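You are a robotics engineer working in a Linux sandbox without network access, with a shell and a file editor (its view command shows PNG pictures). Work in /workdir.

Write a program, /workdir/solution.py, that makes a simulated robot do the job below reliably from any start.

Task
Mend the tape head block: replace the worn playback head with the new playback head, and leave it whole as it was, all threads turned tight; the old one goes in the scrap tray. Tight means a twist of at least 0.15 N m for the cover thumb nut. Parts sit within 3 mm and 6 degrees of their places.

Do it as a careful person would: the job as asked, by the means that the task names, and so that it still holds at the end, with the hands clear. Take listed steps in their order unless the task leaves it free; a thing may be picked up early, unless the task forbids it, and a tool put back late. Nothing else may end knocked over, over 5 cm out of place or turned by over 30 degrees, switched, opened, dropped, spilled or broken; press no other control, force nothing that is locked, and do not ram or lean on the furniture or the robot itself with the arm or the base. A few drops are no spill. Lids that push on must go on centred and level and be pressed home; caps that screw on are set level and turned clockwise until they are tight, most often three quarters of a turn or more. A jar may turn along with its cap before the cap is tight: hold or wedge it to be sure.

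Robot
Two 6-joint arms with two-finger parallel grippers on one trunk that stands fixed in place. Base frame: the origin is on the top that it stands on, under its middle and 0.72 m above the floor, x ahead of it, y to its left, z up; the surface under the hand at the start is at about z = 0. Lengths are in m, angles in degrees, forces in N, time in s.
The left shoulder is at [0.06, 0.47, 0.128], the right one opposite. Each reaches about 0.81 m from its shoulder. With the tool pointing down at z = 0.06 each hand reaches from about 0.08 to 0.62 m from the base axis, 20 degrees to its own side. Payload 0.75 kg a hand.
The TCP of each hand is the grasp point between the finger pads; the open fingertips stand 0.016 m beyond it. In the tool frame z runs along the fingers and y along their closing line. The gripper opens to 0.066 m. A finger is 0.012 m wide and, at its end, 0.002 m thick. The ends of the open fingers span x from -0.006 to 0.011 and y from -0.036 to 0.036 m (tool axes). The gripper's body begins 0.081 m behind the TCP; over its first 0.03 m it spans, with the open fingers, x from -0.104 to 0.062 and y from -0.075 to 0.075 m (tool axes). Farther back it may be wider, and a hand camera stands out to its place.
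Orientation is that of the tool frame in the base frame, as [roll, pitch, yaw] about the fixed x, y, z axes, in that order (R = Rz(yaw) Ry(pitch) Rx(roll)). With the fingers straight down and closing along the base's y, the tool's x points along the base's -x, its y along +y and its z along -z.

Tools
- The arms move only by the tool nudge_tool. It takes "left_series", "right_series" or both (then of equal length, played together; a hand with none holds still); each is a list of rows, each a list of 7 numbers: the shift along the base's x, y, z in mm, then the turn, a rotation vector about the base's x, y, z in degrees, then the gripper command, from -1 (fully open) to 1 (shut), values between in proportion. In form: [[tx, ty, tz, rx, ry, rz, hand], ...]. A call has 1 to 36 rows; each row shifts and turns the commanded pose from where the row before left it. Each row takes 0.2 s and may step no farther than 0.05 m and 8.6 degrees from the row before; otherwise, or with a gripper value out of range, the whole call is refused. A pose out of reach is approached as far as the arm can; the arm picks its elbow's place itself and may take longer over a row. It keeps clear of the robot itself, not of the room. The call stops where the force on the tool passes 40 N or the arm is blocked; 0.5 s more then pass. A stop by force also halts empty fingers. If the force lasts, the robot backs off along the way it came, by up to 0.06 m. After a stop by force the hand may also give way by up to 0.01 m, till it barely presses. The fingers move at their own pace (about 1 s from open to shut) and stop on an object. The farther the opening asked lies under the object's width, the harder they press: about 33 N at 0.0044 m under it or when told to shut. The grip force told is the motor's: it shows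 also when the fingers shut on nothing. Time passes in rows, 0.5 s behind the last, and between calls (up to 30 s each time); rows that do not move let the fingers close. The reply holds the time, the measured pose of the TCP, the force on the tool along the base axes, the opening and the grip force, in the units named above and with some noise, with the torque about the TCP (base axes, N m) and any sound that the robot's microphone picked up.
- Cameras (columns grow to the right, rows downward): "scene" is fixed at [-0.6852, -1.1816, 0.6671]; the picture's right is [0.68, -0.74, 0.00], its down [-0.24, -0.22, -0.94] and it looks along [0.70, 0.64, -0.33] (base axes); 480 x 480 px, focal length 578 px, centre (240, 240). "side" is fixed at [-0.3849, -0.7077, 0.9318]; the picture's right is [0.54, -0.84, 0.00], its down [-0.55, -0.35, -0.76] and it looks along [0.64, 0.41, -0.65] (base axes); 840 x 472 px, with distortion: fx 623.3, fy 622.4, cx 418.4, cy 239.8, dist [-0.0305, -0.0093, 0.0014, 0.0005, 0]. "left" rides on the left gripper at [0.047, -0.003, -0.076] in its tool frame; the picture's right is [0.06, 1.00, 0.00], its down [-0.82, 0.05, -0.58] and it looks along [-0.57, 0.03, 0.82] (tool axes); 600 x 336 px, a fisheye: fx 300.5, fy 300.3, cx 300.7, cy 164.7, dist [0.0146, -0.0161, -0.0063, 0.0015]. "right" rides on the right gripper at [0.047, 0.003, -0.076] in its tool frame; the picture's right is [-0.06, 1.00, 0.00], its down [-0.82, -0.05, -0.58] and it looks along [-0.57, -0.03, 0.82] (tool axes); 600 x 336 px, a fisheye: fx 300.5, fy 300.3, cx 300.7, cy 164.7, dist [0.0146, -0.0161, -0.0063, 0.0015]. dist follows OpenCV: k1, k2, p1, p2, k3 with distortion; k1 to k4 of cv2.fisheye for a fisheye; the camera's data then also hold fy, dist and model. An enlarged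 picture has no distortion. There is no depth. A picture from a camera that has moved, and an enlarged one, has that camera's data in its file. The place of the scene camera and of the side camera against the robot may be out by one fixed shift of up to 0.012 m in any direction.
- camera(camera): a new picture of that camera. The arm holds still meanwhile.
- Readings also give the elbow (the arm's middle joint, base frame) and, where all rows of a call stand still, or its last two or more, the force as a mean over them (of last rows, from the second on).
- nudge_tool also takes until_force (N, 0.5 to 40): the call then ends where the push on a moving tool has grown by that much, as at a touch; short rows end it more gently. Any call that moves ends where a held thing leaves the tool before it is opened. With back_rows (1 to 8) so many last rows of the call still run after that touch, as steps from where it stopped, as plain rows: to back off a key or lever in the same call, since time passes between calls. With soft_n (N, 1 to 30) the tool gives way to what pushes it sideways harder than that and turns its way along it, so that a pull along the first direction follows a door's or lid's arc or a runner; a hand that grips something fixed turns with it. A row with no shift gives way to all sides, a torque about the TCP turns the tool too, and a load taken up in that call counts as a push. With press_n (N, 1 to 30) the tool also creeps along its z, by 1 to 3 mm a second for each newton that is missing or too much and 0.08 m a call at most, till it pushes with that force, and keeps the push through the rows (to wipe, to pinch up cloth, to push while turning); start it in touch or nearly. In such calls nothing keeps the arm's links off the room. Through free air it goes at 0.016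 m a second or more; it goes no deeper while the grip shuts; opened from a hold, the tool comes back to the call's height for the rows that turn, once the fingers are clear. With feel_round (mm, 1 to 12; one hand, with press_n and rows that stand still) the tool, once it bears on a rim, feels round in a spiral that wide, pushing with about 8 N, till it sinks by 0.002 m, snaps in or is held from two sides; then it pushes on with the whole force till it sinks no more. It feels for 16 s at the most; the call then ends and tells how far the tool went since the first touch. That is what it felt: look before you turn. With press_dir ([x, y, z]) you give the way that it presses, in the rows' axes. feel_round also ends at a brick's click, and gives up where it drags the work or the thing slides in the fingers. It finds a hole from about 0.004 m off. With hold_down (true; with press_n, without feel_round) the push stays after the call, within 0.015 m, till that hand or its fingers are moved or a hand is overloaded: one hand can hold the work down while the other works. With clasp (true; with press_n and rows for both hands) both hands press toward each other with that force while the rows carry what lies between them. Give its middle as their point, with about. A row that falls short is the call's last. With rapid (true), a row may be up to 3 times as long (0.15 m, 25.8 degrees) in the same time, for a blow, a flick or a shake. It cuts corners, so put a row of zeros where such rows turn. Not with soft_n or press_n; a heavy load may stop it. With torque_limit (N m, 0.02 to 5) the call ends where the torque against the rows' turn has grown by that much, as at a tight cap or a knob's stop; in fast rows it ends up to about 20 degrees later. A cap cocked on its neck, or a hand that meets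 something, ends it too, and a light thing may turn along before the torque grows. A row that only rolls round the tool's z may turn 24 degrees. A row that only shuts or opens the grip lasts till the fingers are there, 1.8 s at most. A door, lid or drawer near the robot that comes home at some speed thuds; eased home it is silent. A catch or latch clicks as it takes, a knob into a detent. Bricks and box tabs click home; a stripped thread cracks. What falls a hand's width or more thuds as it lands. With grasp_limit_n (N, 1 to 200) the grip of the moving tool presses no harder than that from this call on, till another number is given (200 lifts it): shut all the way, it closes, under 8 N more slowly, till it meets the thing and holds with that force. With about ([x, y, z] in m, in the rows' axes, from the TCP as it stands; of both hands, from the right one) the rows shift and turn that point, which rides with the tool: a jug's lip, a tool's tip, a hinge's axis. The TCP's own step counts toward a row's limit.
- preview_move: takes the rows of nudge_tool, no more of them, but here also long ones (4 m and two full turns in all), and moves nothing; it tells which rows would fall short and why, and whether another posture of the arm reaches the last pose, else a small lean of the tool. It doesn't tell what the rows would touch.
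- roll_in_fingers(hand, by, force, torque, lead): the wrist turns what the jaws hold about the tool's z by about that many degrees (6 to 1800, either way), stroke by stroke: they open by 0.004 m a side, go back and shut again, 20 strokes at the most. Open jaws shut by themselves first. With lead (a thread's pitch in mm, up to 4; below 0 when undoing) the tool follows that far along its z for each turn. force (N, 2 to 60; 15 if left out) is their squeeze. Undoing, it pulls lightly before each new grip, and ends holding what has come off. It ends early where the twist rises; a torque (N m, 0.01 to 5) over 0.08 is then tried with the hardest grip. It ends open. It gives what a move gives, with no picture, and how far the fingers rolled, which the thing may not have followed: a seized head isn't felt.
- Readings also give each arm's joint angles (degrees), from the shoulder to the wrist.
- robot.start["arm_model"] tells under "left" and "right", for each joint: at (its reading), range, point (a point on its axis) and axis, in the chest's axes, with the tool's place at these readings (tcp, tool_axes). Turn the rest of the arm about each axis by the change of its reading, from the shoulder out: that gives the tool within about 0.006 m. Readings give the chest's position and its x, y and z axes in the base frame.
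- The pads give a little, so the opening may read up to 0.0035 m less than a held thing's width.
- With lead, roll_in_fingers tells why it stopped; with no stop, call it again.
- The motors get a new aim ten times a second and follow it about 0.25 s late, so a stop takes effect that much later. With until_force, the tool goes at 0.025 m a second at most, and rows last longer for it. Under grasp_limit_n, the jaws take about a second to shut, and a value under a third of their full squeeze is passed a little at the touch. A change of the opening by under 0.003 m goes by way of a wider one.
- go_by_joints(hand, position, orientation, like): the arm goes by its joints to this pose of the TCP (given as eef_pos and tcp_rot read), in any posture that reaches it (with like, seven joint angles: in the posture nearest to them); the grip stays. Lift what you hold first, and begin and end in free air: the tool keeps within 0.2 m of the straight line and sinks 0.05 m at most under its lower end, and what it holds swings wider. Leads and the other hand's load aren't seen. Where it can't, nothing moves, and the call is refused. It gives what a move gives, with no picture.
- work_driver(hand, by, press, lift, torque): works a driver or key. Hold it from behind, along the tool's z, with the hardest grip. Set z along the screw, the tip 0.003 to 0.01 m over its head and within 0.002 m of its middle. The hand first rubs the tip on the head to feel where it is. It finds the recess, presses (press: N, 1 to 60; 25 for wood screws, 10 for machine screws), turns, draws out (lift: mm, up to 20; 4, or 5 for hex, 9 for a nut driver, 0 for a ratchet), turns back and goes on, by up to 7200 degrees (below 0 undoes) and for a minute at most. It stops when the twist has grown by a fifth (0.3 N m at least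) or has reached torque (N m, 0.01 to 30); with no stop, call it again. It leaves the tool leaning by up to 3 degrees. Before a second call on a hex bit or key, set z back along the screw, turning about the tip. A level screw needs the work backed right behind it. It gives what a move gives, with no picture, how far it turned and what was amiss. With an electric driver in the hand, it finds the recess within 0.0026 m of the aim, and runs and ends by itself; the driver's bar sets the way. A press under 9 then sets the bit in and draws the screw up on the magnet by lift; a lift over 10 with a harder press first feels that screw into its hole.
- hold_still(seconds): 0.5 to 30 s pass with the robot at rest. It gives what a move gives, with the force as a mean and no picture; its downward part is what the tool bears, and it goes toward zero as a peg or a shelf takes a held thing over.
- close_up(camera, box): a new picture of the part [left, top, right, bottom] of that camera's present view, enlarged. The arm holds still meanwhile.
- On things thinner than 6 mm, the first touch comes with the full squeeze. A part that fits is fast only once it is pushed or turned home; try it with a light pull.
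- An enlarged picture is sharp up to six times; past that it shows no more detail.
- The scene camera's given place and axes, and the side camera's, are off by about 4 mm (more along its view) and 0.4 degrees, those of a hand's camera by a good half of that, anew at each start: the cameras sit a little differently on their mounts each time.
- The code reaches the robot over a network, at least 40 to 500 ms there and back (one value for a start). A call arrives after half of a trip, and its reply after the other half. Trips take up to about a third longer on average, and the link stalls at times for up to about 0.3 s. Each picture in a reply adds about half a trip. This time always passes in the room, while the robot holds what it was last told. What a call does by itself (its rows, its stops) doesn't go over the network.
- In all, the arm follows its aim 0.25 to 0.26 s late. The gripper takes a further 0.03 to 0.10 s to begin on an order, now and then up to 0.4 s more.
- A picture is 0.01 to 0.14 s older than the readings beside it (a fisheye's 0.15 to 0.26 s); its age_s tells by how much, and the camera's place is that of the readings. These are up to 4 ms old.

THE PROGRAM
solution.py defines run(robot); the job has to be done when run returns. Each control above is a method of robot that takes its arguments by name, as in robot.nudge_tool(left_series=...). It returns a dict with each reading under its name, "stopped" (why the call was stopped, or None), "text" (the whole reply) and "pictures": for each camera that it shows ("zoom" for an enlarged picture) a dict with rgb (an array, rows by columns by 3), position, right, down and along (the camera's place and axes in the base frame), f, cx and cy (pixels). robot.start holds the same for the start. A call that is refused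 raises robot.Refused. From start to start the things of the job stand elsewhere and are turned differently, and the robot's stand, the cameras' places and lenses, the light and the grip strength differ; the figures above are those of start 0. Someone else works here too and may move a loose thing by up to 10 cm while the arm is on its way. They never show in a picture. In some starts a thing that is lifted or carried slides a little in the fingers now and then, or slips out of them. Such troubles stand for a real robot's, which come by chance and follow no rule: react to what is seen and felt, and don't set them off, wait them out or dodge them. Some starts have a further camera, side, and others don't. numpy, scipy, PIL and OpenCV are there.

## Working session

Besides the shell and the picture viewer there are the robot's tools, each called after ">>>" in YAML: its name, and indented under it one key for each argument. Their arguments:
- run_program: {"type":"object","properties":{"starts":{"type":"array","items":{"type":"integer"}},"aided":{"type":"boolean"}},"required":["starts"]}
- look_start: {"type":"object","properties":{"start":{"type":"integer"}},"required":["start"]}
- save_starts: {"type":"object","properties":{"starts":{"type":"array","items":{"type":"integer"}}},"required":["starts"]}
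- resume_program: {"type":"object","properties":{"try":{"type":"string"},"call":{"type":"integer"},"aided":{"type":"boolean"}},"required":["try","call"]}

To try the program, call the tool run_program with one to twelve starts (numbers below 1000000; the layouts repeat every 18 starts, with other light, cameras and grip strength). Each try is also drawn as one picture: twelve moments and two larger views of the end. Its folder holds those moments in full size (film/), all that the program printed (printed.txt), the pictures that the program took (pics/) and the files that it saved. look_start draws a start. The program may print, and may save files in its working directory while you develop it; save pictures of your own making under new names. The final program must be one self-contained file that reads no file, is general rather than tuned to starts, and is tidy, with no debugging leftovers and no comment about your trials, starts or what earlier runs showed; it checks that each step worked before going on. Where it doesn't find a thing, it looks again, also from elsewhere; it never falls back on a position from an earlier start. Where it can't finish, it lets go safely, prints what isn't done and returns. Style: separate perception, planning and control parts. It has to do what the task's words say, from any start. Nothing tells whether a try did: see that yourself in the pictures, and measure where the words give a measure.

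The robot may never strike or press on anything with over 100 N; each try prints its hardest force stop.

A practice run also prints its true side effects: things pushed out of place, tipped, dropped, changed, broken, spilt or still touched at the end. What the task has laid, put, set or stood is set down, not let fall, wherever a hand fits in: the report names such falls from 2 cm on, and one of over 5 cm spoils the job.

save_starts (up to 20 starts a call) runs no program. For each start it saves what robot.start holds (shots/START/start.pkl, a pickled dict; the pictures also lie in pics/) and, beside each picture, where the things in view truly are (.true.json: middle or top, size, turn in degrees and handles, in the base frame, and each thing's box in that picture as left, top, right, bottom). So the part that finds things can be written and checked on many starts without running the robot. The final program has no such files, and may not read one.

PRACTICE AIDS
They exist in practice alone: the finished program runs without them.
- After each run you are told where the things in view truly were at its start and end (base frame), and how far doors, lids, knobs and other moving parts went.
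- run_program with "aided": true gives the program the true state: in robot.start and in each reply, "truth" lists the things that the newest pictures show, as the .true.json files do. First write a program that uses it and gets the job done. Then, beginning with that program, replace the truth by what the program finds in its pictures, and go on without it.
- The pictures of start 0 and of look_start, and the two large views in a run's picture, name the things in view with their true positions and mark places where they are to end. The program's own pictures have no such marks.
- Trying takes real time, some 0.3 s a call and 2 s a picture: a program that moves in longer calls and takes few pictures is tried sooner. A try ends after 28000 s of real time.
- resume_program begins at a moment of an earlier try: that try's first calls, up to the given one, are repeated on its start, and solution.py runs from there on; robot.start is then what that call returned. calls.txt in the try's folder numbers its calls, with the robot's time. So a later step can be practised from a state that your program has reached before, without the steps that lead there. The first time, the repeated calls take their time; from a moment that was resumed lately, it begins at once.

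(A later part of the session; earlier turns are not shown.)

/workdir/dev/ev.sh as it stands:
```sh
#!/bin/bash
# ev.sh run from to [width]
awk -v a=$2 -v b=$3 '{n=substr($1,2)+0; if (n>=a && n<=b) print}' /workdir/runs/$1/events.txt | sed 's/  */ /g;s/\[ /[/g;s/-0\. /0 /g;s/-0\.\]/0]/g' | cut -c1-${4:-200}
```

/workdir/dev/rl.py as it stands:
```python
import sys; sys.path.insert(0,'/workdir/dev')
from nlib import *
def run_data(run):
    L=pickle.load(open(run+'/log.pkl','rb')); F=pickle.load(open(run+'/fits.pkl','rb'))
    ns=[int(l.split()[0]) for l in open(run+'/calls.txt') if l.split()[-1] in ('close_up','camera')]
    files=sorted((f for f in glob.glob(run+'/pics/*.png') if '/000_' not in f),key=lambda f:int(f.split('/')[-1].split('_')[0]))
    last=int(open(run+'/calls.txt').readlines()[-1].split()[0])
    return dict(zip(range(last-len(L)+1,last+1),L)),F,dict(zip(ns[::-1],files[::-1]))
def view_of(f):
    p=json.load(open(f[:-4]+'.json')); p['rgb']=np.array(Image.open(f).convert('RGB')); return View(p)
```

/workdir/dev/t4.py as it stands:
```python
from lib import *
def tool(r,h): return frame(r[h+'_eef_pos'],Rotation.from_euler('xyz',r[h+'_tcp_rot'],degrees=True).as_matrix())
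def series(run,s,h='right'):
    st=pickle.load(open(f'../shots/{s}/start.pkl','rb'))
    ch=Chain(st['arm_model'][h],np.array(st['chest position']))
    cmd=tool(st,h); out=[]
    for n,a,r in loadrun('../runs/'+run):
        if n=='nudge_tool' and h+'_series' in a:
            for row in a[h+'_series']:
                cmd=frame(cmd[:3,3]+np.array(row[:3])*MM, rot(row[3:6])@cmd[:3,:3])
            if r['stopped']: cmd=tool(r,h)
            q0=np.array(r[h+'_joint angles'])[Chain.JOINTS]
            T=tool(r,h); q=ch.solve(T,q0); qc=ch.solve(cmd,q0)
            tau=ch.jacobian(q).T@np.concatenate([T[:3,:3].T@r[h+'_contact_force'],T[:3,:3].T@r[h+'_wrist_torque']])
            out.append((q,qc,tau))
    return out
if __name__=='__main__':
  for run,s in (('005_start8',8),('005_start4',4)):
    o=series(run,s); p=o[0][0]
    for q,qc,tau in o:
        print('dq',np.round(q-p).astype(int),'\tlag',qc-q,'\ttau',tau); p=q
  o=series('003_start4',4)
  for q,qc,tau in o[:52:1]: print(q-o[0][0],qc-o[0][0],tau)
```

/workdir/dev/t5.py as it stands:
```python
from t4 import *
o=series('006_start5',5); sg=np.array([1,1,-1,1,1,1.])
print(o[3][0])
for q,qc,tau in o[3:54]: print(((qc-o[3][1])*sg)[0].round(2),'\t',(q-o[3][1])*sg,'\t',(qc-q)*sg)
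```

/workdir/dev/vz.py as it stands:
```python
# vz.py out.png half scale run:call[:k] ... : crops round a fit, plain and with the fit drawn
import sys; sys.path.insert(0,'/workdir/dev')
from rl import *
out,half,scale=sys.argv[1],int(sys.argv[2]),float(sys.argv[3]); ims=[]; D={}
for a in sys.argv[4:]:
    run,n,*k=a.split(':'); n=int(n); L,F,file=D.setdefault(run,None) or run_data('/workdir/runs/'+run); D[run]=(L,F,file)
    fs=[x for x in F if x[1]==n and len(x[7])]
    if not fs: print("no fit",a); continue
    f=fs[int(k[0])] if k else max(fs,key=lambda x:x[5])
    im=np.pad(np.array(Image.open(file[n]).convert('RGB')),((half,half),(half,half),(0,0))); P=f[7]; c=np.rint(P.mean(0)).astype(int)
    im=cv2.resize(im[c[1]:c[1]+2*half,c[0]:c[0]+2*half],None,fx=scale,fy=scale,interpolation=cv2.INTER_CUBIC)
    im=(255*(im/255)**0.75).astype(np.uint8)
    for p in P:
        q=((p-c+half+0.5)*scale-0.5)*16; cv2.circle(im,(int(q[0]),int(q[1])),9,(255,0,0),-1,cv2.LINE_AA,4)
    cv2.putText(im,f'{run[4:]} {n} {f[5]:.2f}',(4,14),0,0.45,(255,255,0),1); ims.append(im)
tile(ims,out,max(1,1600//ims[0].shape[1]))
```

```bash
cd /workdir; cat > dev/evs.sh <<'E'
#!/bin/bash
# short events
/workdir/dev/ev.sh $1 $2 $3 ${4:-170} | grep -v -E ' (colour|swing|settle|fits|bycolour) '
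E
chmod +x dev/evs.sh; dev/evs.sh 041_start271 320 1100 150 | grep -v 'see ' | head -110
```

```text
#320 t835 examine new head [342.6 91.7 16. ] False False cpu15
#324 t857 examine new head [431.3 103.4 0. ] False 0.04/42[0. 2.5 3.5][0.6 0 0.2] False cpu1
#340 t885 examine new head [264. 244. 0.] False 0.10/69[0.8 0.7 1.8][-0.2 -0.2 0.4] False cpu1
#348 t909 examine new head [323.7 120.2 16. ] False False cpu15
#352 t930 examine new head [278.1 321. 0. ] False 0.00/0[0. 0. 0.][0. 0. 0.] False cpu1
#354 t934 examine new head [472. 412. 0.] False 0.23/71[0.2 1.5 -0.5][0.5 0 -0.1] False cpu1
#361 t961 examine new head [564. -40. 0.] False 0.34/61 0.43/55 0.25/71 0.14/68 0.40/72 0.21/71 0.13/71 0.20/55 0.21/76 0.07/69 0.35/54 0.15/83 0.09/7
#383 t1024 examine new head [388. 116. 0.] False 0.40/21 0.33/30 0.21/78 0.24/71 0.29/16 0.17/78 0.28/73 0.38/31 0.22/79 0.25/76 0.34/24 0.12/76 0.22/
#391 t1058 examine new head [364.3 117.5 16. ] False False cpu16
#399 t1094 examine new head [356.7 130.9 16. ] False False cpu17
#401 t1114 examine new head [328. 652. 0.] False 0.07/88[0.1 -0.2 0.2][0.3 -0.1 0 ] False cpu1
#423 t1164 examine new head [404.2 134.9 0. ] False 0.43/27 0.43/27 0.13/69 0.15/65 0.33/33 0.16/73 0.23/72 0.37/27 0.15/73 0.19/66 0.35/36 0.18/66 0.
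#431 t1198 examine new head [378.1 135.9 16. ] False False cpu17
#433 t1217 examine new head [188. 692. 0.] False 0.21/74[1.2 0.2 0.5][-1. 0.1 -0.9] False cpu1
#433 t1217 ** Could not fit the new head yet: the new head was not found.
#443 t1248 examine new head [343.9 106.4 16. ] False 0.49/71 0.24/46 0.48/54 0.27/42 0.10/74 0.33/69 0.22/43 0.23/72 0.41/60 0.47/39 0.38/65 0.55/53 0
#451 t1281 examine new head [391.8 118.4 16. ] False False cpu16
#455 t1304 examine new head [413.8 130.2 0. ] False 0.24/51[0.1 -0.1 -0.4][-1. -0.2 0.3] False cpu2
#471 t1333 examine new head [264. 244. 0.] False 0.09/66[1.6 -0.2 3. ][-0.2 0.1 -0.1] False cpu2
#479 t1357 examine new head [323.5 119. 16. ] False 0.47/66 0.30/54 0.27/71 0.46/79 0.46/71 0.51/67 0.44/106 0.31/41 0.35/62 0.48/72 0.47/66 0.49/61 0
#483 t1378 examine new head [282.8 317.7 0. ] False 0.00/0[0. 0. 0.][0. 0. 0.] False cpu1
#485 t1382 examine new head [468. 412. 0.] False 0.07/77[0.3 -0.7 -0.3][0 -0.5 0. ] False cpu1
#487 t1388 examine new head [564. -36. 0.] False 0.15/55[-14.6 5.5 1. ][0.8 0.1 0.2] False cpu1
#507 t1433 examine new head [388. 116. 0.] False 0.44/23 0.36/29 0.21/77 0.27/72 0.27/17 0.14/78 0.22/80 0.47/39 0.30/79 0.38/84 0.49/33 0.24/80 0.23/
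#515 t1467 examine new head [364.3 117.5 16. ] False False cpu19
#523 t1505 examine new head [342.2 90.9 16. ] False False cpu22
#525 t1529 examine new head [328. 656. 0.] False 0.12/97[0.8 0. -0.7][0.3 0. -0.7] False cpu2
#547 t1580 examine new head [339.8 62.1 16. ] False False cpu17
#555 t1618 examine new head [378.1 135.9 16. ] False 0.51/42 0.33/34 0.50/83 0.42/75 0.28/69 0.45/92 0.37/73 0.34/35 0.40/91 0.45/69 0.27/47 0.44/80 0
#561 t1651 examine new head [188. 696. 0.] False 0.31/53 0.16/72 0.34/70 0.21/72 0.27/75 0.24/69 0.11/67 0.23/77 0.29/68 0.12/58 0.34/73 0.38/65 0.20/
#561 t1651 ** Could not fit the new head yet: the new head was not found.
#571 t1693 examine new head [345.4 109.4 16. ] False 0.53/78 0.35/79 0.34/84 0.23/67 0.45/73 0.47/71 0.56/61 0.33/75 0.35/82 0.47/47 0.40/86 0.39/65 0
#579 t1731 examine new head [403.4 130.4 16. ] False False cpu19
#583 t1756 examine new head [413.5 130.2 0. ] False 0.25/51[0.4 0.5 0. ][-1.5 0 0. ] False cpu2
#599 t1785 examine new head [264. 244. 0.] False 0.09/66[0.7 0.5 1.2][-0.2 -0.2 0.2] False cpu2
#607 t1810 examine new head [322.1 120.4 16. ] False False cpu19
#611 t1837 examine new head [276.6 327.2 0. ] False 0.00/0[0. 0. 0.][0. 0. 0.] False cpu1
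#613 t1841 examine new head [472. 412. 0.] False 0.23/72[1.3 1.2 -0.3][0.4 -0.1 -0.1] False cpu2
#615 t1846 examine new head [384. 128. 0.] False 0.17/68[1. -0.6 -2.5][-1.3 -1. -0.2] False cpu2
#637 t1896 examine new head [343.7 93.4 16. ] False 0.44/78 0.44/70 0.53/60 0.39/62 0.44/78 0.26/65 0.50/60 0.36/69 0.47/58 0.45/69 0.45/84 0.48/71 0.
#645 t1933 examine new head [392.5 117. 16. ] False False cpu19
#647 t1954 examine new head [328. 656. 0.] False 0.06/89[0.3 -1.2 0.2][0.1 0.1 0 ] False cpu2
#669 t2003 examine new head [339.7 62. 16. ] False 0.46/58 0.44/68 0.52/80 0.47/38 0.43/50 0.47/73 0.50/43 0.37/105 0.50/76 0.47/68 0.46/58 0.42/69 0.
#677 t2033 examine new head [364.8 116.6 16. ] False False cpu14
#683 t2063 examine new head [188. 692. 0.] False 0.27/72 0.27/72 0.25/92 0.19/91 0.24/69 0.24/82 0.34/104 0.25/73 0.23/93 0.32/119 0.35/65 0.22/126 0.
#683 t2063 ** Could not fit the new head yet: the new head was not found.
#693 t2101 examine new head [344.1 108.1 16. ] False False cpu14
#701 t2132 examine new head [391.7 118.5 16. ] False False cpu14
#709 t2164 examine new head [414.7 130.3 0. ] False 0.36/54 0.01/48 0.25/75 0.20/80 0.36/54 0.22/81 0.22/56 0.08/62 0.23/64 0.28/78 False cpu9
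#725 t2199 examine new head [264. 244. 0.] False 0.11/68[-0.1 0.1 -0.1][-0.1 0 0.3] False cpu1
#733 t2222 examine new head [323.4 122.3 16. ] False False cpu14
#737 t2242 examine new head [282.6 317. 0. ] False 0.00/0[0. 0. 0.][0. 0. 0.] False cpu1
#744 t2270 examine new head [564. -36. 0.] False 0.34/63 0.42/56 0.20/71 0.16/69 0.31/56 0.16/74 0.09/50 0.37/72 0.16/74 0.12/73 0.38/75 0.19/72 0.14/
#751 t2307 examine new head [472. 412. 0.] False 0.36/68 0.34/81 0.34/89 0.18/70 0.29/55 0.23/69 0.28/50 0.29/73 0.26/75 0.14/99 0.29/84 0.33/78 0.27/
#771 t2362 examine new head [388. 120. 0.] False 0.41/42 0.34/30 0.21/77 0.21/78 0.26/17 0.14/80 0.22/79 0.48/34 0.21/79 0.27/80 0.34/15 0.16/77 0.27/
#779 t2392 examine new head [365.8 117. 16. ] False False cpu14
#787 t2423 examine new head [339.8 87.9 16. ] False False cpu14
#789 t2440 examine new head [332. 652. 0.] False 0.02/34[-0.3 -0.1 -0.6][0. 0.1 0. ] False cpu1
#811 t2488 examine new head [339.9 62.2 16. ] False 0.45/57 0.45/57 0.38/94 0.43/47 0.42/49 0.49/76 0.51/44 0.33/49 0.42/80 0.45/20 0.39/105 0.52/80 0
#815 t2508 examine new head [404.7 129.9 16. ] False 0.25/80[-1.9 0.7 0.2][0.1 0.1 1.7] False cpu1
#821 t2526 examine new head [188. 692. 0.] False 0.31/103 0.29/79 0.15/85 0.25/82 0.21/93 0.23/46 0.25/104 0.32/84 0.17/76 0.25/89 0.22/77 0.24/87 0.2
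#821 t2526 ** Could not fit the new head yet: the new head was not found.
#831 t2562 examine new head [345.9 100. 16. ] False False cpu14
#839 t2595 examine new head [357.5 114.2 16. ] False False cpu15
#847 t2627 examine new head [392.5 117.3 16. ] False False cpu14
#863 t2667 examine new head [264. 244. 0.] False 0.08/68[1.3 0.3 2.6][0 0.1 0 ] False cpu1
#867 t2677 examine new head [274.9 270.5 0. ] False 0.00/0[0. 0. 0.][0. 0. 0.] False cpu1
#871 t2690 examine new head [139.9 180.5 16. ] False 0.24/70[-2.8 -0.2 0.5][0. 0.1 0 ] False cpu1
#878 t2718 examine new head [564. -40. 0.] False 0.37/74 0.39/67 0.23/72 0.15/61 0.38/56 0.14/77 0.13/32 0.37/75 0.20/72 0.12/66 0.37/74 0.16/76 0.13/
#881 t2742 examine new head [408. 388. 0.] False 0.18/102[-0.6 0. -0.2][-0.5 0.2 -1.1] False cpu2
#901 t2785 examine new head [388. 120. 0.] False 0.33/50 0.38/31 0.23/79 0.26/80 0.38/31 0.17/77 0.20/77 0.35/22 0.23/78 0.27/82 0.36/16 0.13/79 0.27/
#909 t2815 examine new head [385.1 103.8 16. ] False 0.44/45 0.33/66 0.41/55 0.45/73 0.33/60 0.51/86 0.41/77 0.54/58 0.42/81 0.47/89 0.32/70 0.31/34 0
#913 t2838 examine new head [412.5 130.7 0. ] False 0.23/49[0.7 0.1 1. ][0.3 -1. -0.3] False cpu1
#915 t2844 examine new head [328. 648. 0.] False 0.01/33[-0.2 0 -0.5][0 0. 0.] False cpu1
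#937 t2893 examine new head [340.1 62.5 16. ] True [342.2 87.3 49.9] yaw-103 up-0.92 cpu16
#937 t2893 plan new head left halt [471.8 229.9 10.8] yaw60 up0.00 grip z [0.6 0. 0.8] q [-47. 42. 80. 48. 81. -125.] cpu5.6
#940 t2921 ** Could not fit the new head yet: the new head is not where it was.
#947 t2939 seating new head 0.16/64 0.07/90 0.17/71 0.12/85 0.23/64 0.13/81 0.22/68 0.10/84 False
#955 t2963 examine new head [346.3 105.3 16. ] True [351.7 109.9 27.5] yaw-93 up-0.01 cpu7
#955 t2963 pushing new head ('left', array([18.1, -67.6, 0. ])) cpu1
#963 t2980 ! [] stopped in row 3 (left hand): the force on the tool passed its limit at 40 N (the readings are from after the stop); the commanded pos
#964 t2982 ** Could not fit the new head yet: stopped in row 3 (left hand): the force on the tool passed its limit at 40 N (the readings are from afte
#966 t2985 pushing new head ('left', array([0., 40., 0.])) cpu2
#975 t3008 ** Could not fit the new head yet: the left arm fell short by 0.013 m and 2 degrees.
#975 t3008 ** Not done: fit the new head; fit the hum shield; fit the cover; tighten the first nut; tighten the second nut.
#975 t3008 STEP free the hands cpu1078
#975 t3008 STEP clear the hands cpu1078
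```

```bash
cd /workdir; python3 dev/vf.py runs/041_start271 /tmp/a.png 0.66 295: 297: 299: 301: 310: 320: >/dev/null; cat dev/new/05_fit.py
```

```text
# ======================================================================================================================
# Perception: fitting models to pictures
# ======================================================================================================================

def clarity(strength):
    """How sure an edge of this strength is, from 0 to 1."""
    return strength ** 2 / (strength ** 2 + 0.25 ** 2)


class Trace:
    """The edges of a shape as a view would show them, with the shape at a pose in the camera's frame."""

    def __init__(self, view, shape, pose, screens=()):
        edges = shape.edges_seen_from(inv(pose)[:3, 3])
        points = apply(pose, edges[:, :3])
        keep = (points[:, 2] > 0.01) & view.shows(view.project(points))
        for screen, screen_pose in screens:
            back = inv(screen_pose)
            keep[keep] = ~screen.hides(back[:3, 3], apply(back, points[keep]), margin=0.0)
        edges, points = edges[keep], points[keep]
        self.view, self.pixels = view, view.project(points)
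        along = view.project(points + 1e-4 * edges[:, 3:6] @ pose[:3, :3].T) - self.pixels
        self.along = unit(along)
        self.across = self.along[:, ::-1] * [1, -1]
        self.weights = edges[:, 13] * np.minimum(np.linalg.norm(along, axis=1) * shape.spacing / 1e-4 / 5.0, 1.0)
        slope = np.stack([np.sum((view.project(points + 1e-5 * axis) - self.pixels) * self.across, 1) / 1e-5
                          for axis in pose[:3, :3].T], 1)
        self.slopes = np.hstack([slope, np.cross(edges[:, :3], slope)])

    def contrast(self, reach):
        """The strength of edges at whole pixels across each edge point, from -reach to reach."""
        lines = self.pixels[:, None] + np.arange(-reach - 1, reach + 2)[:, None] * self.across[:, None]
        taps = [sample(self.view.tone, lines + k * self.along[:, None]) for k in (-2, 0, 2)]
        profile = sum(taps) / 3
        across = np.linalg.norm(profile[:, 2:] - profile[:, :-2], axis=2) / 2
        along = np.linalg.norm(taps[2] - taps[0], axis=2)[:, 1:-1] / 4
        return np.maximum(across - along, 0) * self.view.shows(lines[:, 1:-1], 1)

    def match(self, tolerance):
        """For each edge point the offset to the likeliest edge in the picture, and the trust in it."""
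        reach = int(np.ceil(2.5 * tolerance)) + 2
        strength = self.contrast(reach)
        left, middle, right = strength[:, :-2], strength[:, 1:-1], strength[:, 2:]
        peak = (middle > left) & (middle >= right)
        offsets = np.arange(1 - reach, reach) + peak * (left - right) / np.minimum(left + right - 2 * middle, -1e-6) / 2
        odds = peak * clarity(middle) * np.exp(-0.5 * (offsets / tolerance) ** 2)
        best = (np.arange(len(odds)), odds.argmax(1))
        return offsets[best], odds[best] ** 2 / (odds.sum(1) + 1e-6)


@dataclass
class Fit:
    """A pose, its covariance in its own frame, and the share of the shape's edges that the picture bears out."""
    pose: np.ndarray
    covariance: np.ndarray
    support: float = 0.0
    length: float = 0.0

    @property
    def evidence(self):
        return (self.support - 0.45) * self.length


def refine(view, shape, guess, prior, screens, start, tolerances=(5, 3.5, 2.5, 1.8, 1.2, 1.0, 1.0)):
    """Draws the shape's edges onto those in the picture, held to a guess by a prior covariance."""
    pose, stiffness = start, np.linalg.inv(prior)
    for tolerance in tolerances:
        trace = Trace(view, shape, pose, screens)
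        if trace.weights.sum() < 6:
            return Fit(guess, prior)
        offsets, trust = trace.match(tolerance)
        pull, step = untwist(inv(pose) @ guess), np.zeros(6)
        for _ in range(3):
            misfit = (offsets - trace.slopes @ step) / tolerance
            weights = trust * trace.weights / (1 + misfit ** 2) / (4 * tolerance ** 2)
            information = trace.slopes.T @ (trace.slopes * weights[:, None]) + stiffness
            step = np.linalg.solve(information, trace.slopes.T @ (weights * offsets) + stiffness @ pull)
        pose = pose @ twist(step)
    return Fit(pose, np.linalg.inv(information), np.average(trust, weights=trace.weights), trace.weights.sum())


def search(view, shape, guess, prior, screens=()):
    """Fits a shape near a guess. Blur changes a thing's apparent size, so the distance that this gives is doubted."""
    eye = inv(guess)[:3, 3]
    along_sight = np.append(eye, [0, 0, 0]) * 1.5 * np.linalg.norm(eye) / view.focal[0] / np.ptp(shape.edges[:, :2])
    doubt = np.outer(along_sight, along_sight)
    fit = comb(view, shape, guess, prior + doubt, screens)
    return Fit(fit.pose, fit.covariance + 2 * doubt, fit.support, fit.length)


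def comb(view, shape, guess, prior, screens):
    """Looks through the spread of the prior, from coarse to fine, and refines the best poses found there."""
    trace = Trace(view, shape, guess, screens)
    if trace.weights.sum() < 6:
        return Fit(guess, prior)
    root = np.linalg.cholesky(prior)
    slopes = trace.slopes @ root
    wander = np.sqrt(np.average(np.sum(slopes ** 2, 1), weights=trace.weights))
    if wander < 2.0:
        return refine(view, shape, guess, prior, screens, guess, (3, 2, 1.4, 1.0, 1.0))
    reach = int(min(3.5 * wander, 120)) + 4
    chosen = np.arange(0, len(slopes), max(1, len(slopes) // 350))
    clear = clarity(trace.contrast(reach)[chosen])
    clear = np.maximum(clear - cv2.blur(clear, (21, 1)), 0).astype(np.float32)
    slopes, weights = slopes[chosen], trace.weights[chosen] / trace.weights[chosen].sum()
    gram = slopes.T @ (slopes * weights[:, None])
    random = np.random.default_rng(0)
    pool, blur = random.normal(size=(4000, 6)) * 1.2, max(wander / 4, 1.5)
    while True:
        field = cv2.GaussianBlur(clear, (0, 0), sigmaX=blur, sigmaY=1e-3) * blur
        index = np.clip(np.rint(pool @ slopes.T).astype(int) + reach, 0, 2 * reach)
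        scores = field[np.arange(len(field)), index] @ weights - 0.002 * np.sum(pool ** 2, 1)
        rest, best = pool[np.argsort(-scores)[:600]], []
        while len(rest) and len(best) < 12:
            best.append(rest[0])
            rest = rest[np.sum((rest - rest[0]) @ gram * (rest - rest[0]), 1) > max(blur, 2.5) ** 2]
        if blur <= 1.5:
            break
        jitter = np.linalg.cholesky(np.linalg.inv(gram * 3 / blur ** 2 + np.eye(6)))
        pool = np.vstack([best] + [centre + random.normal(size=(200, 6)) @ jitter.T for centre in best])
        blur = max(blur / 1.6, 1.5)
    fits = [refine(view, shape, guess, prior, screens, guess @ twist(root @ draw)) for draw in best[:3]]
    return max(fits, key=lambda fit: fit.support)


class Sweep:
    """Slides a thing, lying in various ways, over a level square and scores its edges and colour at every place."""
    DIRECTIONS = 12

    def __init__(self, look, thing, centre, radius, allowed):
        """The last argument tells for points on the square whether the thing could lie there."""
        self.view, self.camera, self.shape, self.centre = look, look.camera, thing.shape, centre
        extent = np.linalg.norm(self.shape.corners, axis=1).max()
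        pixel = np.linalg.norm(self.camera[:3, 3] - centre) / look.focal[0]
        self.cell = max(min(extent / 30, 3 * MM), 2 * pixel)
        self.reach, self.border = int(radius / self.cell), int(extent / self.cell) + 2
        self.tone = cv2.GaussianBlur(look.tone, (0, 0), 0.35 * self.cell / pixel)
        self.colour = look.colour(thing.colour)
        self.allowed = allowed(self.grid(self.reach, 0))
        self.layers = {}

    def grid(self, reach, level):
        steps = np.arange(-reach, reach + 1) * self.cell
        return self.centre + plane_grid(steps, steps, level * self.cell)

    def layer(self, level):
        """What speaks for an edge in each direction, and last for the colour, in a plane above the square."""
        if level not in self.layers:
            pixels = self.view.project(apply(inv(self.camera), self.grid(self.reach + self.border, level)))
            down, right = np.gradient(sample(self.tone, pixels), axis=(0, 1))
            maps = []
            for angle in np.arange(self.DIRECTIONS) * np.pi / self.DIRECTIONS:
                across, along = (np.linalg.norm(down * np.float32(a) + right * np.float32(b), axis=2)
                                 for a, b in ((-np.sin(angle), np.cos(angle)), (np.cos(angle), np.sin(angle))))
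                clear = clarity(np.maximum(across - 1.5 * along, 0) / 2)
                maps.append(clear - 0.6 * cv2.blur(clear, (9, 9)) - 0.15)
            maps.append(sample(self.colour, pixels) - 0.35)
            self.layers[level] = np.array(maps) * self.view.shows(pixels)
        return self.layers[level]

    def best_place(self, lie):
        """The highest score of the thing lying as in a pose about the origin, and its pose where it has that score."""
        eye = self.camera[:3, 3] - self.centre
        edges = self.shape.edges_seen_from(apply(inv(lie), eye))
        paint, areas = self.shape.paint_seen_from(apply(inv(lie), eye))
        stride = 1 + len(edges) // 140
        points, tangents = apply(lie, edges[::stride, :3]), edges[::stride, 3:6] @ lie[:3, :3].T
        tangents -= (points - eye) * tangents[:, 2:] / (points - eye)[:, 2:]
        kinds = np.rint(np.arctan2(tangents[:, 1], tangents[:, 0]) / np.pi * self.DIRECTIONS) % self.DIRECTIONS
        weights = edges[::stride, 13] * stride * np.minimum(np.linalg.norm(tangents, axis=1), 1) * self.shape.spacing
        cells = np.rint(np.vstack([points, apply(lie, paint)]) / self.cell).astype(int) + [self.border, self.border, 0]
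        kinds = np.concatenate([kinds, np.full(len(paint), -1)]).astype(int)
        weights = np.concatenate([weights, areas / (8 * self.cell)]).astype(np.float32)
        scores, size = np.where(self.allowed, 0, -1).astype(np.float32), len(self.allowed)
        for (x, y, level), kind, weight in zip(cells.tolist(), kinds, weights):
            scores += weight * self.layer(level)[kind, x:x + size, y:y + size]
        best = np.array(np.unravel_index(scores.argmax(), scores.shape))
        return scores.max(), frame(self.centre) @ flat(*(best - self.reach) * self.cell) @ lie

    def places(self, lies):
        scores, poses = zip(*map(self.best_place, lies))
        return np.array(scores), poses


def fit_colour(looks, colour, blob, centre):
    """The pose near a centre, however tilted, in which a blob best agrees with its colour in all the looks.

    Gives the agreement, up to 1, and the pose.
    """
    masks = [cv2.GaussianBlur(look.colour(colour), (0, 0), 2.5) - 0.5 for look in looks]
    random = np.random.default_rng(0)
    pool = np.append(centre, [0, 0, 0]) + random.normal(size=(12000, 6)) * [0.035, 0.035, 0.025, 30, 16, 180]
    for share in 0.75 ** np.arange(12):
        pool[:, 2] = np.abs(pool[:, 2])
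        axes = Rotation.from_euler('xyz', pool[:, 3:], degrees=True).as_matrix()
        points = blob.points @ axes.transpose(0, 2, 1) + pool[:, None, :3]
        scores = np.mean([np.prod(look.at(mask, points), 0) @ blob.weights for look, mask in zip(looks, masks)], 0)
        best, pose = pool[np.argsort(-scores)[:60]], frame(pool[scores.argmax(), :3], axes[scores.argmax()])
        jitter = share * random.normal(size=(50, 60, 6)) * [0.012, 0.012, 0.012, 15, 6, 8]
        pool = np.vstack([best, *(best + jitter)])
    return scores.max(), pose
```

View /tmp/a.png

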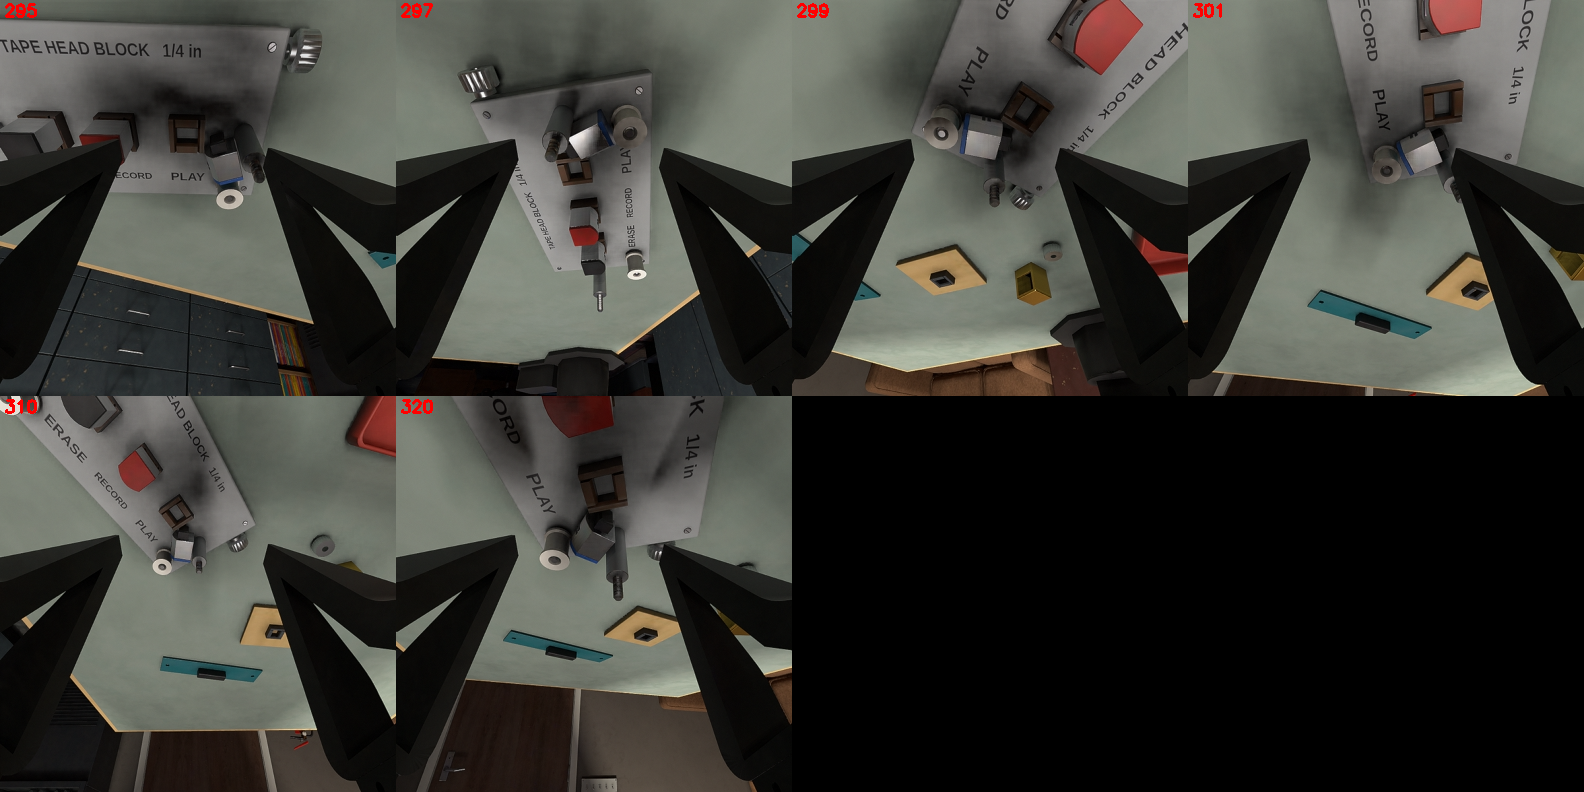

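```bash
cd /workdir; dev/evs.sh 041_start280 360 470 230 | grep -v 'see ' | head -40; echo; dev/evs.sh 041_start282 1130 1200 200 | head -40; echo;  dev/evs.sh 041_start276 278 400 200 | grep -v 'see '| head -40
```

```text
#361 t841 ! ['heard: snap'] None
#363 t845 descend 0 -0.5,-1.1,10.5 -0.3,-0.1,5.8 -0.3,-0.0,3.7 -0.4,-0.0,0.4 -0.4,0.0,0.1 F [1, -1, 1, 2, 6]
#365 t848 descend 7 -0.4,0.0,0.1 -0.4,-0.0,0.1 F [0, 2]
#371 t858 seating new head 0.64/55 0.76/66 0.41/64 0.56/67 0.39/54 0.44/65 0.45/55 0.51/67 [0.1 0. -0.1 0. 0.1 0.3]
#371 t858 STEP fit the hum shield cpu123
#371 t858 plan hum shield right final [125. -23.5 16.8] yaw-94 up1.00 grip z [0. 0. -1.] q [81. 24. 90. 0 66. 85.] cpu0.2
#379 t876 closed hum shield 0.0297 33.1
#381 t878 plan hum shield right final [125. -23.5 16.8] yaw-94 up1.00 grip z [0 0 -1.] q [81. 24. 90. 0. 66. 85.] cpu0.2
#383 t882 ** Could not fit the hum shield yet: TEST DROP hum shield row 1 of 12 at [61.2 -165.1 49.2] yaw-46 up1.00.
#393 t909 examine hum shield [50.1 -218. 0. ] True [50.2 -219. -0.3] yaw150 up1.00 cpu7
#393 t909 plan hum shield right final [125. -23.5 16.8] yaw-94 up1.00 grip z [0. 0. -1.] q [81. 24. 90. 0 66. 85.] cpu0.4
#401 t930 closed hum shield 0.0297 33.4
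#403 t932 plan hum shield right final [125. -23.5 16.8] yaw-94 up1.00 grip z [0. 0. -1.] q [82. 24. 90. 0 66. 86.] cpu0.3
#424 t970 descend 0 -0.8,0.2,36.6 0.9,-0.7,30.0 0.7,-0.1,23.3 0.8,-0.8,16.3 0.2,-0.6,9.9 0.3,-0.8,3.4 0.6,0.2,-1.1 0.5,0.7,-1.3 F [-1, -4, -2, -2, -4, -1, 11, 8]
#430 t980 seating hum shield 0.68/79 0.77/64 0.76/52 0.49/101 0.75/52 0.72/99 0.76/52 0.77/64 [-0.3 -0.5 -0.8 -0.2 -0.2 0.1]
#430 t980 STEP fit the cover cpu142
#430 t980 plan cover right final [128.1 24.2 57.8] yaw-94 up1.00 grip z [0. 0. -1.] q [82. 32. 72. 0 76. -4.] cpu0.3
#441 t999 closed cover 0.0151 33.4
#443 t1000 plan cover right final [128.1 24.3 57.8] yaw-94 up1.00 grip z [0 0 -1.] q [82. 32. 71. 0. 76. -4.] cpu0.2
#445 t1004 ** Could not fit the cover yet: TEST DROP cover row 3 of 16 at [302.6 -261.9 56.9] yaw-54 up1.00.
#453 t1020 aslant cover [302.6 -261.8 0. ] True [311. -335.4 0.1] yaw138 up1.00 [0. -0.4 138. ] cpu6
#453 t1020 plan cover right final [128. 24.3 57.9] yaw-94 up1.00 grip z [0. 0. -1.] q [82. 32. 71. 0 76. -4.] cpu0.3
#461 t1035 closed cover 0.0153 32.7
#463 t1036 plan cover right final [128. 24.4 57.9] yaw-94 up1.00 grip z [0 0 -1.] q [82. 32. 72. 0. 76. -4.] cpu0.3

#1131 t2860 see first nut r True 0.51/67[-0.3 -0.7 -0.7][0. 0 -0.1] 0.53/67[-0.1 -0.7 -0.3][0 0 -2.9] [408.4 -114.5 0. ] yaw-150 up1.00
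#1144 t2881 closed first nut 0.0206 33.1
#1146 t2883 see held r True 0.76/52[-0.2 -0.1 -1.4][0.8 -1.4 0 ] [2. 0 15.2] yaw30 up-1.00
#1146 t2883 plan first nut right final [273.1 -40.8 61.9] yaw-153 up1.00 grip z [0 0 -1.] q [64. 27. 80. 0. 71. 7.] cpu0.2
#1148 t2887 ** Could not tighten the first nut yet: TEST DROP first nut row 3 of 7 at [329.6 -68.8 85. ] yaw-151 up1.00.
#1158 t2911 see first nut r True 0.50/75[0.9 0.9 0.1][0.2 0.6 -0.1] 0.50/75[1.1 0.7 -0.3][0.1 0.4 -1.7] [400.4 -73.4 13.9] yaw-151 up-1.00
#1158 t2911 see first nut r True 0.41/78[0.4 0.2 -1.3][-0.3 0.3 0 ] 0.41/78[0.5 0.1 -1.3][-0.3 0.3 0.6] [400.5 -73.7 14.2] yaw-151 up-1.00
#1158 t2911 examine first nut [401.2 -73.5 0. ] True [400.5 -73.7 15. ] yaw-151 up-1.00 cpu4
#1158 t2911 ** Could not tighten the first nut yet: no arm can take the first nut to its place.
#1160 t2931 ** Could not tighten the first nut yet: no arm can take the first nut to its place.
#1162 t2947 ** Could not tighten the first nut yet: no arm can take the first nut to its place.
#1164 t2964 ** Could not tighten the first nut yet: no arm can take the first nut to its place.
#1166 t2983 ** Could not tighten the first nut yet: no arm can take the first nut to its place.
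#1168 t3003 ** Could not tighten the first nut yet: no arm can take the first nut to its place.
#1170 t3018 ** Could not tighten the first nut yet: no arm can take the first nut to its place.
#1170 t3018 ** Not done: tighten the first nut; tighten the second nut.
#1170 t3018 STEP free the hands cpu955
#1170 t3018 STEP clear the hands cpu955

#278 t719 plan new head right final [144.2 -76.9 18.7] yaw-124 up1.00 grip z [0. 0. -1.] q [77. 16. 104. 0 60. 111.] cpu0.2
#280 t726 ** Could not fit the new head yet: TEST DROP new head row 16 of 17 at [144.6 -77.9 40.3] yaw-124 up1.00.
#286 t736 seating new head 0.24/65 0.21/68 0.27/70 0.27/64 0.23/61 0.45/59 0.23/72 0.16/58 False
#294 t761 examine new head [184.1 -17.1 16. ] False 0.43/53 0.00/0 0.76/9 0.63/23 0.42/36 0.37/8 0.55/20 0.26/17 0.15/86 0.52/21 0.29/17 0.64/10 0.36/71 False cpu5
#302 t788 examine new head [117.2 -80.9 16. ] True [106.2 -67.1 26.6] yaw32 up0.03 cpu14
#302 t788 pushing new head ('right', array([-20. , -34.6, 0. ])) cpu1
#321 t849 examine new head [138.3 -94.7 16. ] True [104.3 -84. 27. ] yaw23 up-0.00 cpu14
#321 t849 pushing new head ('right', array([-18.1, -67.6, 0. ])) cpu1
#328 t879 ** Could not fit the new head yet: the right arm fell short by 0.018 m and 3 degrees.
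#338 t903 examine new head [158.7 -78.3 16. ] False 0.74/71 0.74/71 0.83/76 0.69/79 0.46/75 0.61/85 0.46/71 0.33/62 0.31/83 0.40/63 False cpu5
#346 t926 examine new head [99.9 -145.8 0. ] True [92.4 -132.4 24.9] yaw34 up0.00 cpu14
#346 t926 plan new head right halt [308.2 -166.1 10.8] yaw120 up0.00 grip z [1. 0 0] q [53. 18. 107. 0 55. 113.] cpu4.4
#358 t965 closed new head 0.0221 32.7
#360 t967 plan new head right halt [308.2 -166.1 10.8] yaw120 up0.00 grip z [1. 0 0] q [52. 18. 106. 0 56. 113.] cpu4.4
#367 t988 descend 0.0 -0.0,1.0,7.1 0.1,0.7,0.8 0.0,1.8,-2.0 0.3,2.2,-2.2 F [-3, 2, 5, 2]
#375 t1005 examine new head [301.8 -150.5 0. ] True [310.5 -169.1 10.5] yaw-151 up0.00 cpu6
#375 t1005 plan new head right halt [300. -152. 0.] yaw30 up1.00 grip z [0 -0.6 -0.8] q [69. 34. 88. -30. 86. -41.] cpu1.9
#386 t1033 closed new head 0.0211 33.0
#388 t1035 plan new head right halt [300. -152. 0.] yaw30 up1.00 grip z [0. -0.7 -0.8] q [69. 34. 88. -31. 86. -41.] cpu1.7
#395 t1053 descend 0.0 4.9,-1.0,6.4 0.9,-0.1,1.3 -1.0,-0.8,0.0 -1.0,-1.1,-0.1 F [-2, 3, 6, 1]
```

```bash
cd /workdir; python3 dev/vf.py runs/041_start280 /tmp/a.png 0.66 389: 391: 393: 427: 429: 430: 405: 2>&1 | tail -3; grep -n 'close_up' runs/041_start280/calls.txt | awk '$1+0>380 && $1+0<432' | tr '\n' ';'; ls runs/041_start282; python3 dev/vf.py runs/041_start282 /tmp/b.png 0.66 1154 1156 1158 | tail -3
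```

```text
    f=[file[n]]
       ~~~~^^^
KeyError: 427
381:381 878.5 s close_up;387:387 887.1 s close_up;389:389 894.5 s close_up;391:391 900.4 s close_up;393:393 908.9 s close_up;396:396 923.2 s close_up;399:399 926.7 s close_up;403:403 932.3 s close_up;406:406 942.2 s close_up;408:408 944.3 s close_up;428:428 974.9 s close_up;430:430 980.1 s close_up;calls.txt
ck_100.pkl
ck_1062.pkl
ck_1126.pkl
ck_190.pkl
ck_237.pkl
ck_261.pkl
ck_325.pkl
ck_34.pkl
ck_40.pkl
ck_47.pkl
ck_993.pkl
events.txt
film
film.png
fits.pkl
log.pkl
pics
printed.txt
solution.py
1154 [(0, 396, np.float64(0.56)), (1, 396, np.float64(0.5)), (2, 396, np.float64(0.5)), (3, 396, np.float64(0.5))]
1156 [(0, 396, np.float64(0.42)), (1, 396, np.float64(0.41)), (2, 396, np.float64(0.41))]
1158 [(0, 396, np.float64(0.72))]
```

```bash
cd /workdir; python3 dev/vf.py runs/041_start280 /tmp/a.png 0.66 389: 391: 393: 396: 403: 406: 428: 430: 2>&1 | tail -0; python3 dev/vz.py /tmp/b.png 60 3 041_start282:1154:0 041_start282:1156:0 041_start282:1158:0 041_start282:1154: 041_start282:1156: 041_start282:1158:; dev/ev.sh 041_start280 384 393 400 | grep -E 'fits|see'
```

```text
#393 t909 fits 0.77/102 0.90/68 0.59/116 0.83/119 0.79/102 0.66/86 0.86/88 0.90/68 0.51/118 0.86/88 0.49/66 0.40/118 0.54/148 0.90/68 0.66/86 0.62/126 0.52/66 0.39/147 0.60/117 0.50/66 0.43/118 0.60/117 0.50/70 0.38/154 0.60/115
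#393 t909 see hum shield r True 0.57/117[0.2 0.9 -0.4][-0.2 0 0. ] [50.3 -218.9 -0.8] yaw150 up1.00
#393 t909 see hum shield r True 0.79/118[-1.4 0.5 -1.8][-0.2 -0.3 -0.1] [50.3 -219.1 -0.7] yaw150 up1.00Traceback (most recent call last):
  File "/workdir/dev/vz.py", line 9, in <module>
    f=fs[int(k[0])] if k else max(fs,key=lambda x:x[5])
         ~~~^^^^^^
ValueError: invalid literal for int() with base 10: ''
```

View /tmp/a.png

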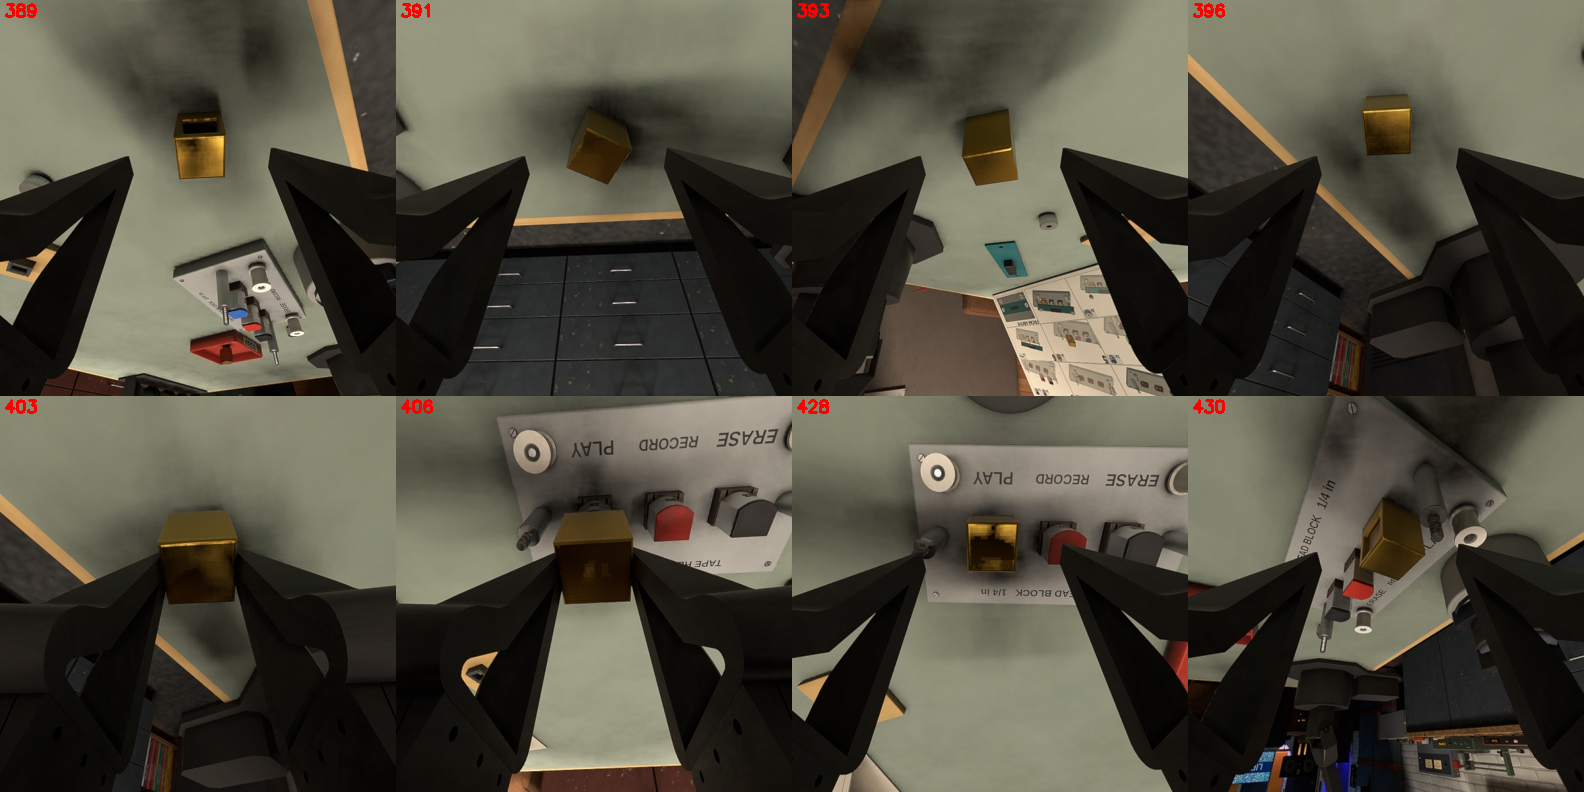

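View /tmp/b.png

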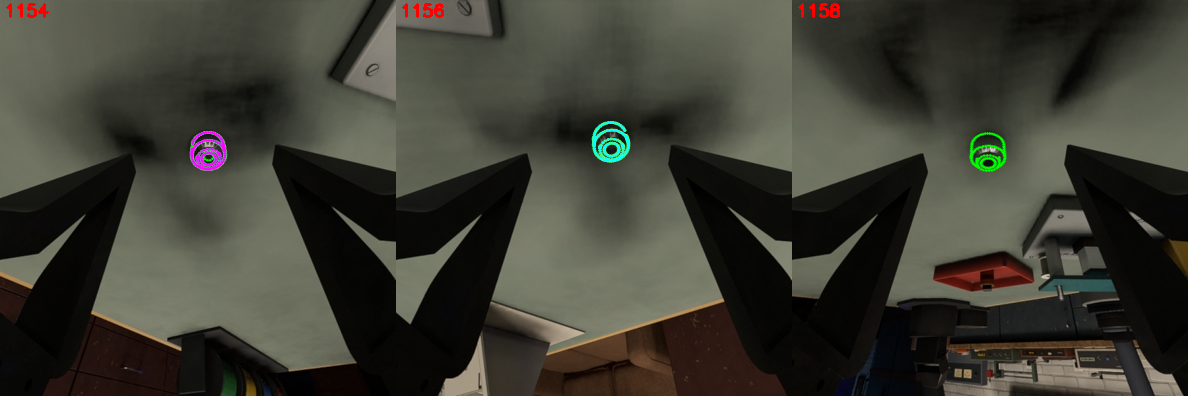

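```bash
cd /workdir; cat dev/ck.py dev/nlib.py | head -60; cat /tmp/t5.py; cat /tmp/t4.py
```

```text
import sys; sys.path.insert(0,'/workdir/dev')
from rl import *
import nlib
class Un(pickle.Unpickler):
    def persistent_load(s,k): return None if k=='_robot' else getattr(nlib,k)
def ck(run,n=10**6):
    f=max((f for f in glob.glob(run+'/ck_*.pkl') if int(f.split('_')[-1][:-4])<=n),key=lambda f:int(f.split('_')[-1][:-4]))
    return Un(open(f,'rb')).load()[2]
def look_of(run,n,job,data=None):
    L,F,file=data or run_data(run); side=L[n][1]['camera']; r=next(L[i][2] for i in range(n,0,-1) if 'time' in L[i][2])
    limb=[l for l in job.planner.limbs if l.side==side][0]; f=file[n]
    p=json.load(open(f[:-4]+'.json')); p['rgb']=np.array(Image.open(f).convert('RGB'))
    return Look(p,limb,limb.chain.inverse(tool_reading(r,side)),r[side+'_finger_gap'])
import json, glob, pickle, os, sys, time
from PIL import Image
_here=os.path.dirname(os.path.abspath(__file__))
for _n in sorted(glob.glob(_here+'/new/*.py')):
    exec(compile(open(_n).read(), _n,'exec'))
np.set_printoptions(precision=2, suppress=True, linewidth=200)
STARTS=[0,1,3,7,8,9,10,11,13,15,16,17]
def load(s): return pickle.load(open(f'/workdir/runs/015_start{s}/shots.pkl','rb'))
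def truths(D):
    T={}
    for sh in [D['start']]+D['shots']:
        for t in sh['truth'] or []: T.setdefault(t['name'],t)
    return T
def yaw_of(p): return float(np.degrees(np.arctan2(p[1,0],p[0,0])))
def rgb_of(v): return np.clip(v.tone**2-8,0,255).astype(np.uint8)
def draw(view, items, scale=1.5, img=None):
    im=cv2.resize(rgb_of(view) if img is None else img,None,fx=scale,fy=scale,interpolation=cv2.INTER_CUBIC)
    for it in items:
        shape,pose,col=it[:3]
        t=Trace(view,shape,pose,it[3] if len(it)>3 else ())
        for p in t.pixels:
            q=((p+0.5)*scale-0.5)*16
            cv2.circle(im,(int(q[0]),int(q[1])),10,col,-1,cv2.LINE_AA,4)
    return im
def tile(ims,out,cols=3):
    H=max(i.shape[0] for i in ims);W=max(i.shape[1] for i in ims)
    rows=(len(ims)+cols-1)//cols; M=np.zeros((H*rows,W*cols,3),np.uint8)
    for k,i in enumerate(ims): M[(k//cols)*H:(k//cols)*H+i.shape[0],(k%cols)*W:(k%cols)*W+i.shape[1]]=i
    Image.fromarray(M).save(out)
def looks_of(D):
    w=World(); L={h:Limb(h,D['start'],w) for h in ('left','right')}
    out=[]
    for sh in D['shots']:
        q=sh['angles']*([-1,1,1,-1,1,-1] if sh['side']=='left' else 1)
        k=Look(sh['pic'],L[sh['side']],q,sh['gap']); k.tag=sh['tag']; out.append(k)
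    return w,L,out
import sys,re; sys.path.insert(0,'/workdir/dev'); sys.path.insert(0,'/tmp')
from t4 import *
from multiprocessing import Pool
def one(run):
    D=run_data(run); out=[]
    for l in open(run+'/events.txt'):
        m=re.match(r'#(\d+) t\d+ +seating (hum shield|new head|worn head) (.*)',l)
        if not m: continue
        n=int(m[1]); job=fresh(run,n-1); b=job.bench; part={p.name:p for p in b.parts}[m[2]]
        b.mark(part,'seated')
        looks=iter([look_of(run,k,job,D) for k in (n-2,n)]); job.eyes.look_at=lambda *a,**k: next(looks)
        ev=[]; s0=nlib.search
        def s(v,shape,*a,**k):
            f=s0(v,shape,*a,**k)
            if shape is part.shape: ev.append(f)
            return f
        nlib.search=s
        try: r=job.eyes.seating(part,np.eye(4),3)
        except Trouble as t: r=None
        nlib.search=s0
        E=[ev[i].evidence+ev[i+1].evidence for i in range(0,len(ev),2)]
        out.append(f"{run[-3:]} {n} {m[2]} {np.round(E,1)} sup {[round(f.support,2) for f in ev[:2]]} {r is not None and np.round(untwist(r)*[1000,1000,1000,57.3,57.3,57.3],1)}")
    return out
if __name__=='__main__':
    for o in Pool(6).map(one,sorted(glob.glob('/workdir/runs/037_*'))): print('\n'.join(o))
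# replays _examine on recorded pictures
import sys; sys.path.insert(0,'/workdir/dev')
from ck import *
import nlib
def fresh(run,n):
    job=ck(run,n); b=job.bench
    for a,c in zip(b.parts,Bench().parts): a.shape,a.rests,a.grips,a.blob,a.has_front=c.shape,c.rests,c.grips,c.blob,c.has_front
    return job
def replay(run,ns,name,spot,ckn=None,last=None):
    run='/workdir/runs/'+run; D=run_data(run); job=fresh(run,ckn or ns[0]); b=job.bench
    thing={p.name:p for p in b.parts}[name]; b.lose(thing,last)
    looks=iter([look_of(run,n,job,D) for n in ns]); job.eyes.look_at=lambda *a,**k: next(looks)
    out=[]; s0=nlib.search; c0=nlib.crossing; zs=[]
    def s(*a,**k): f=s0(*a,**k); out.append(f'{f.support:.2f}/{f.length:.0f}'); return f
    def c(*a): p=c0(*a); zs.append(round(p[2]*1000,1)); return p
    nlib.search=s; nlib.crossing=c
    try: r=job.eyes._examine(thing,np.array(spot)/1000)
    except StopIteration: r='more'
    nlib.search=s0; nlib.crossing=c0
    p=b.world[thing.name] if r is True else np.eye(4)
    print(run[-12:],name,ns,r,(p[:3,3]*1000).round(1),p[2,:3],' '.join(out[:13]),np.array(zs)); return job
if __name__=='__main__':
    replay('037_start238',[564,566,568],'second nut',[226.9,-295.7,0])
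    replay('037_start238',[661,663,665],'second nut',[226.9,-295.7,0])
    replay('037_start245',[102,104,106],'first nut',[310.3,136.6,0])
    replay('037_start249',[601,603,605],'first nut',[290.8,101.9,0])
```

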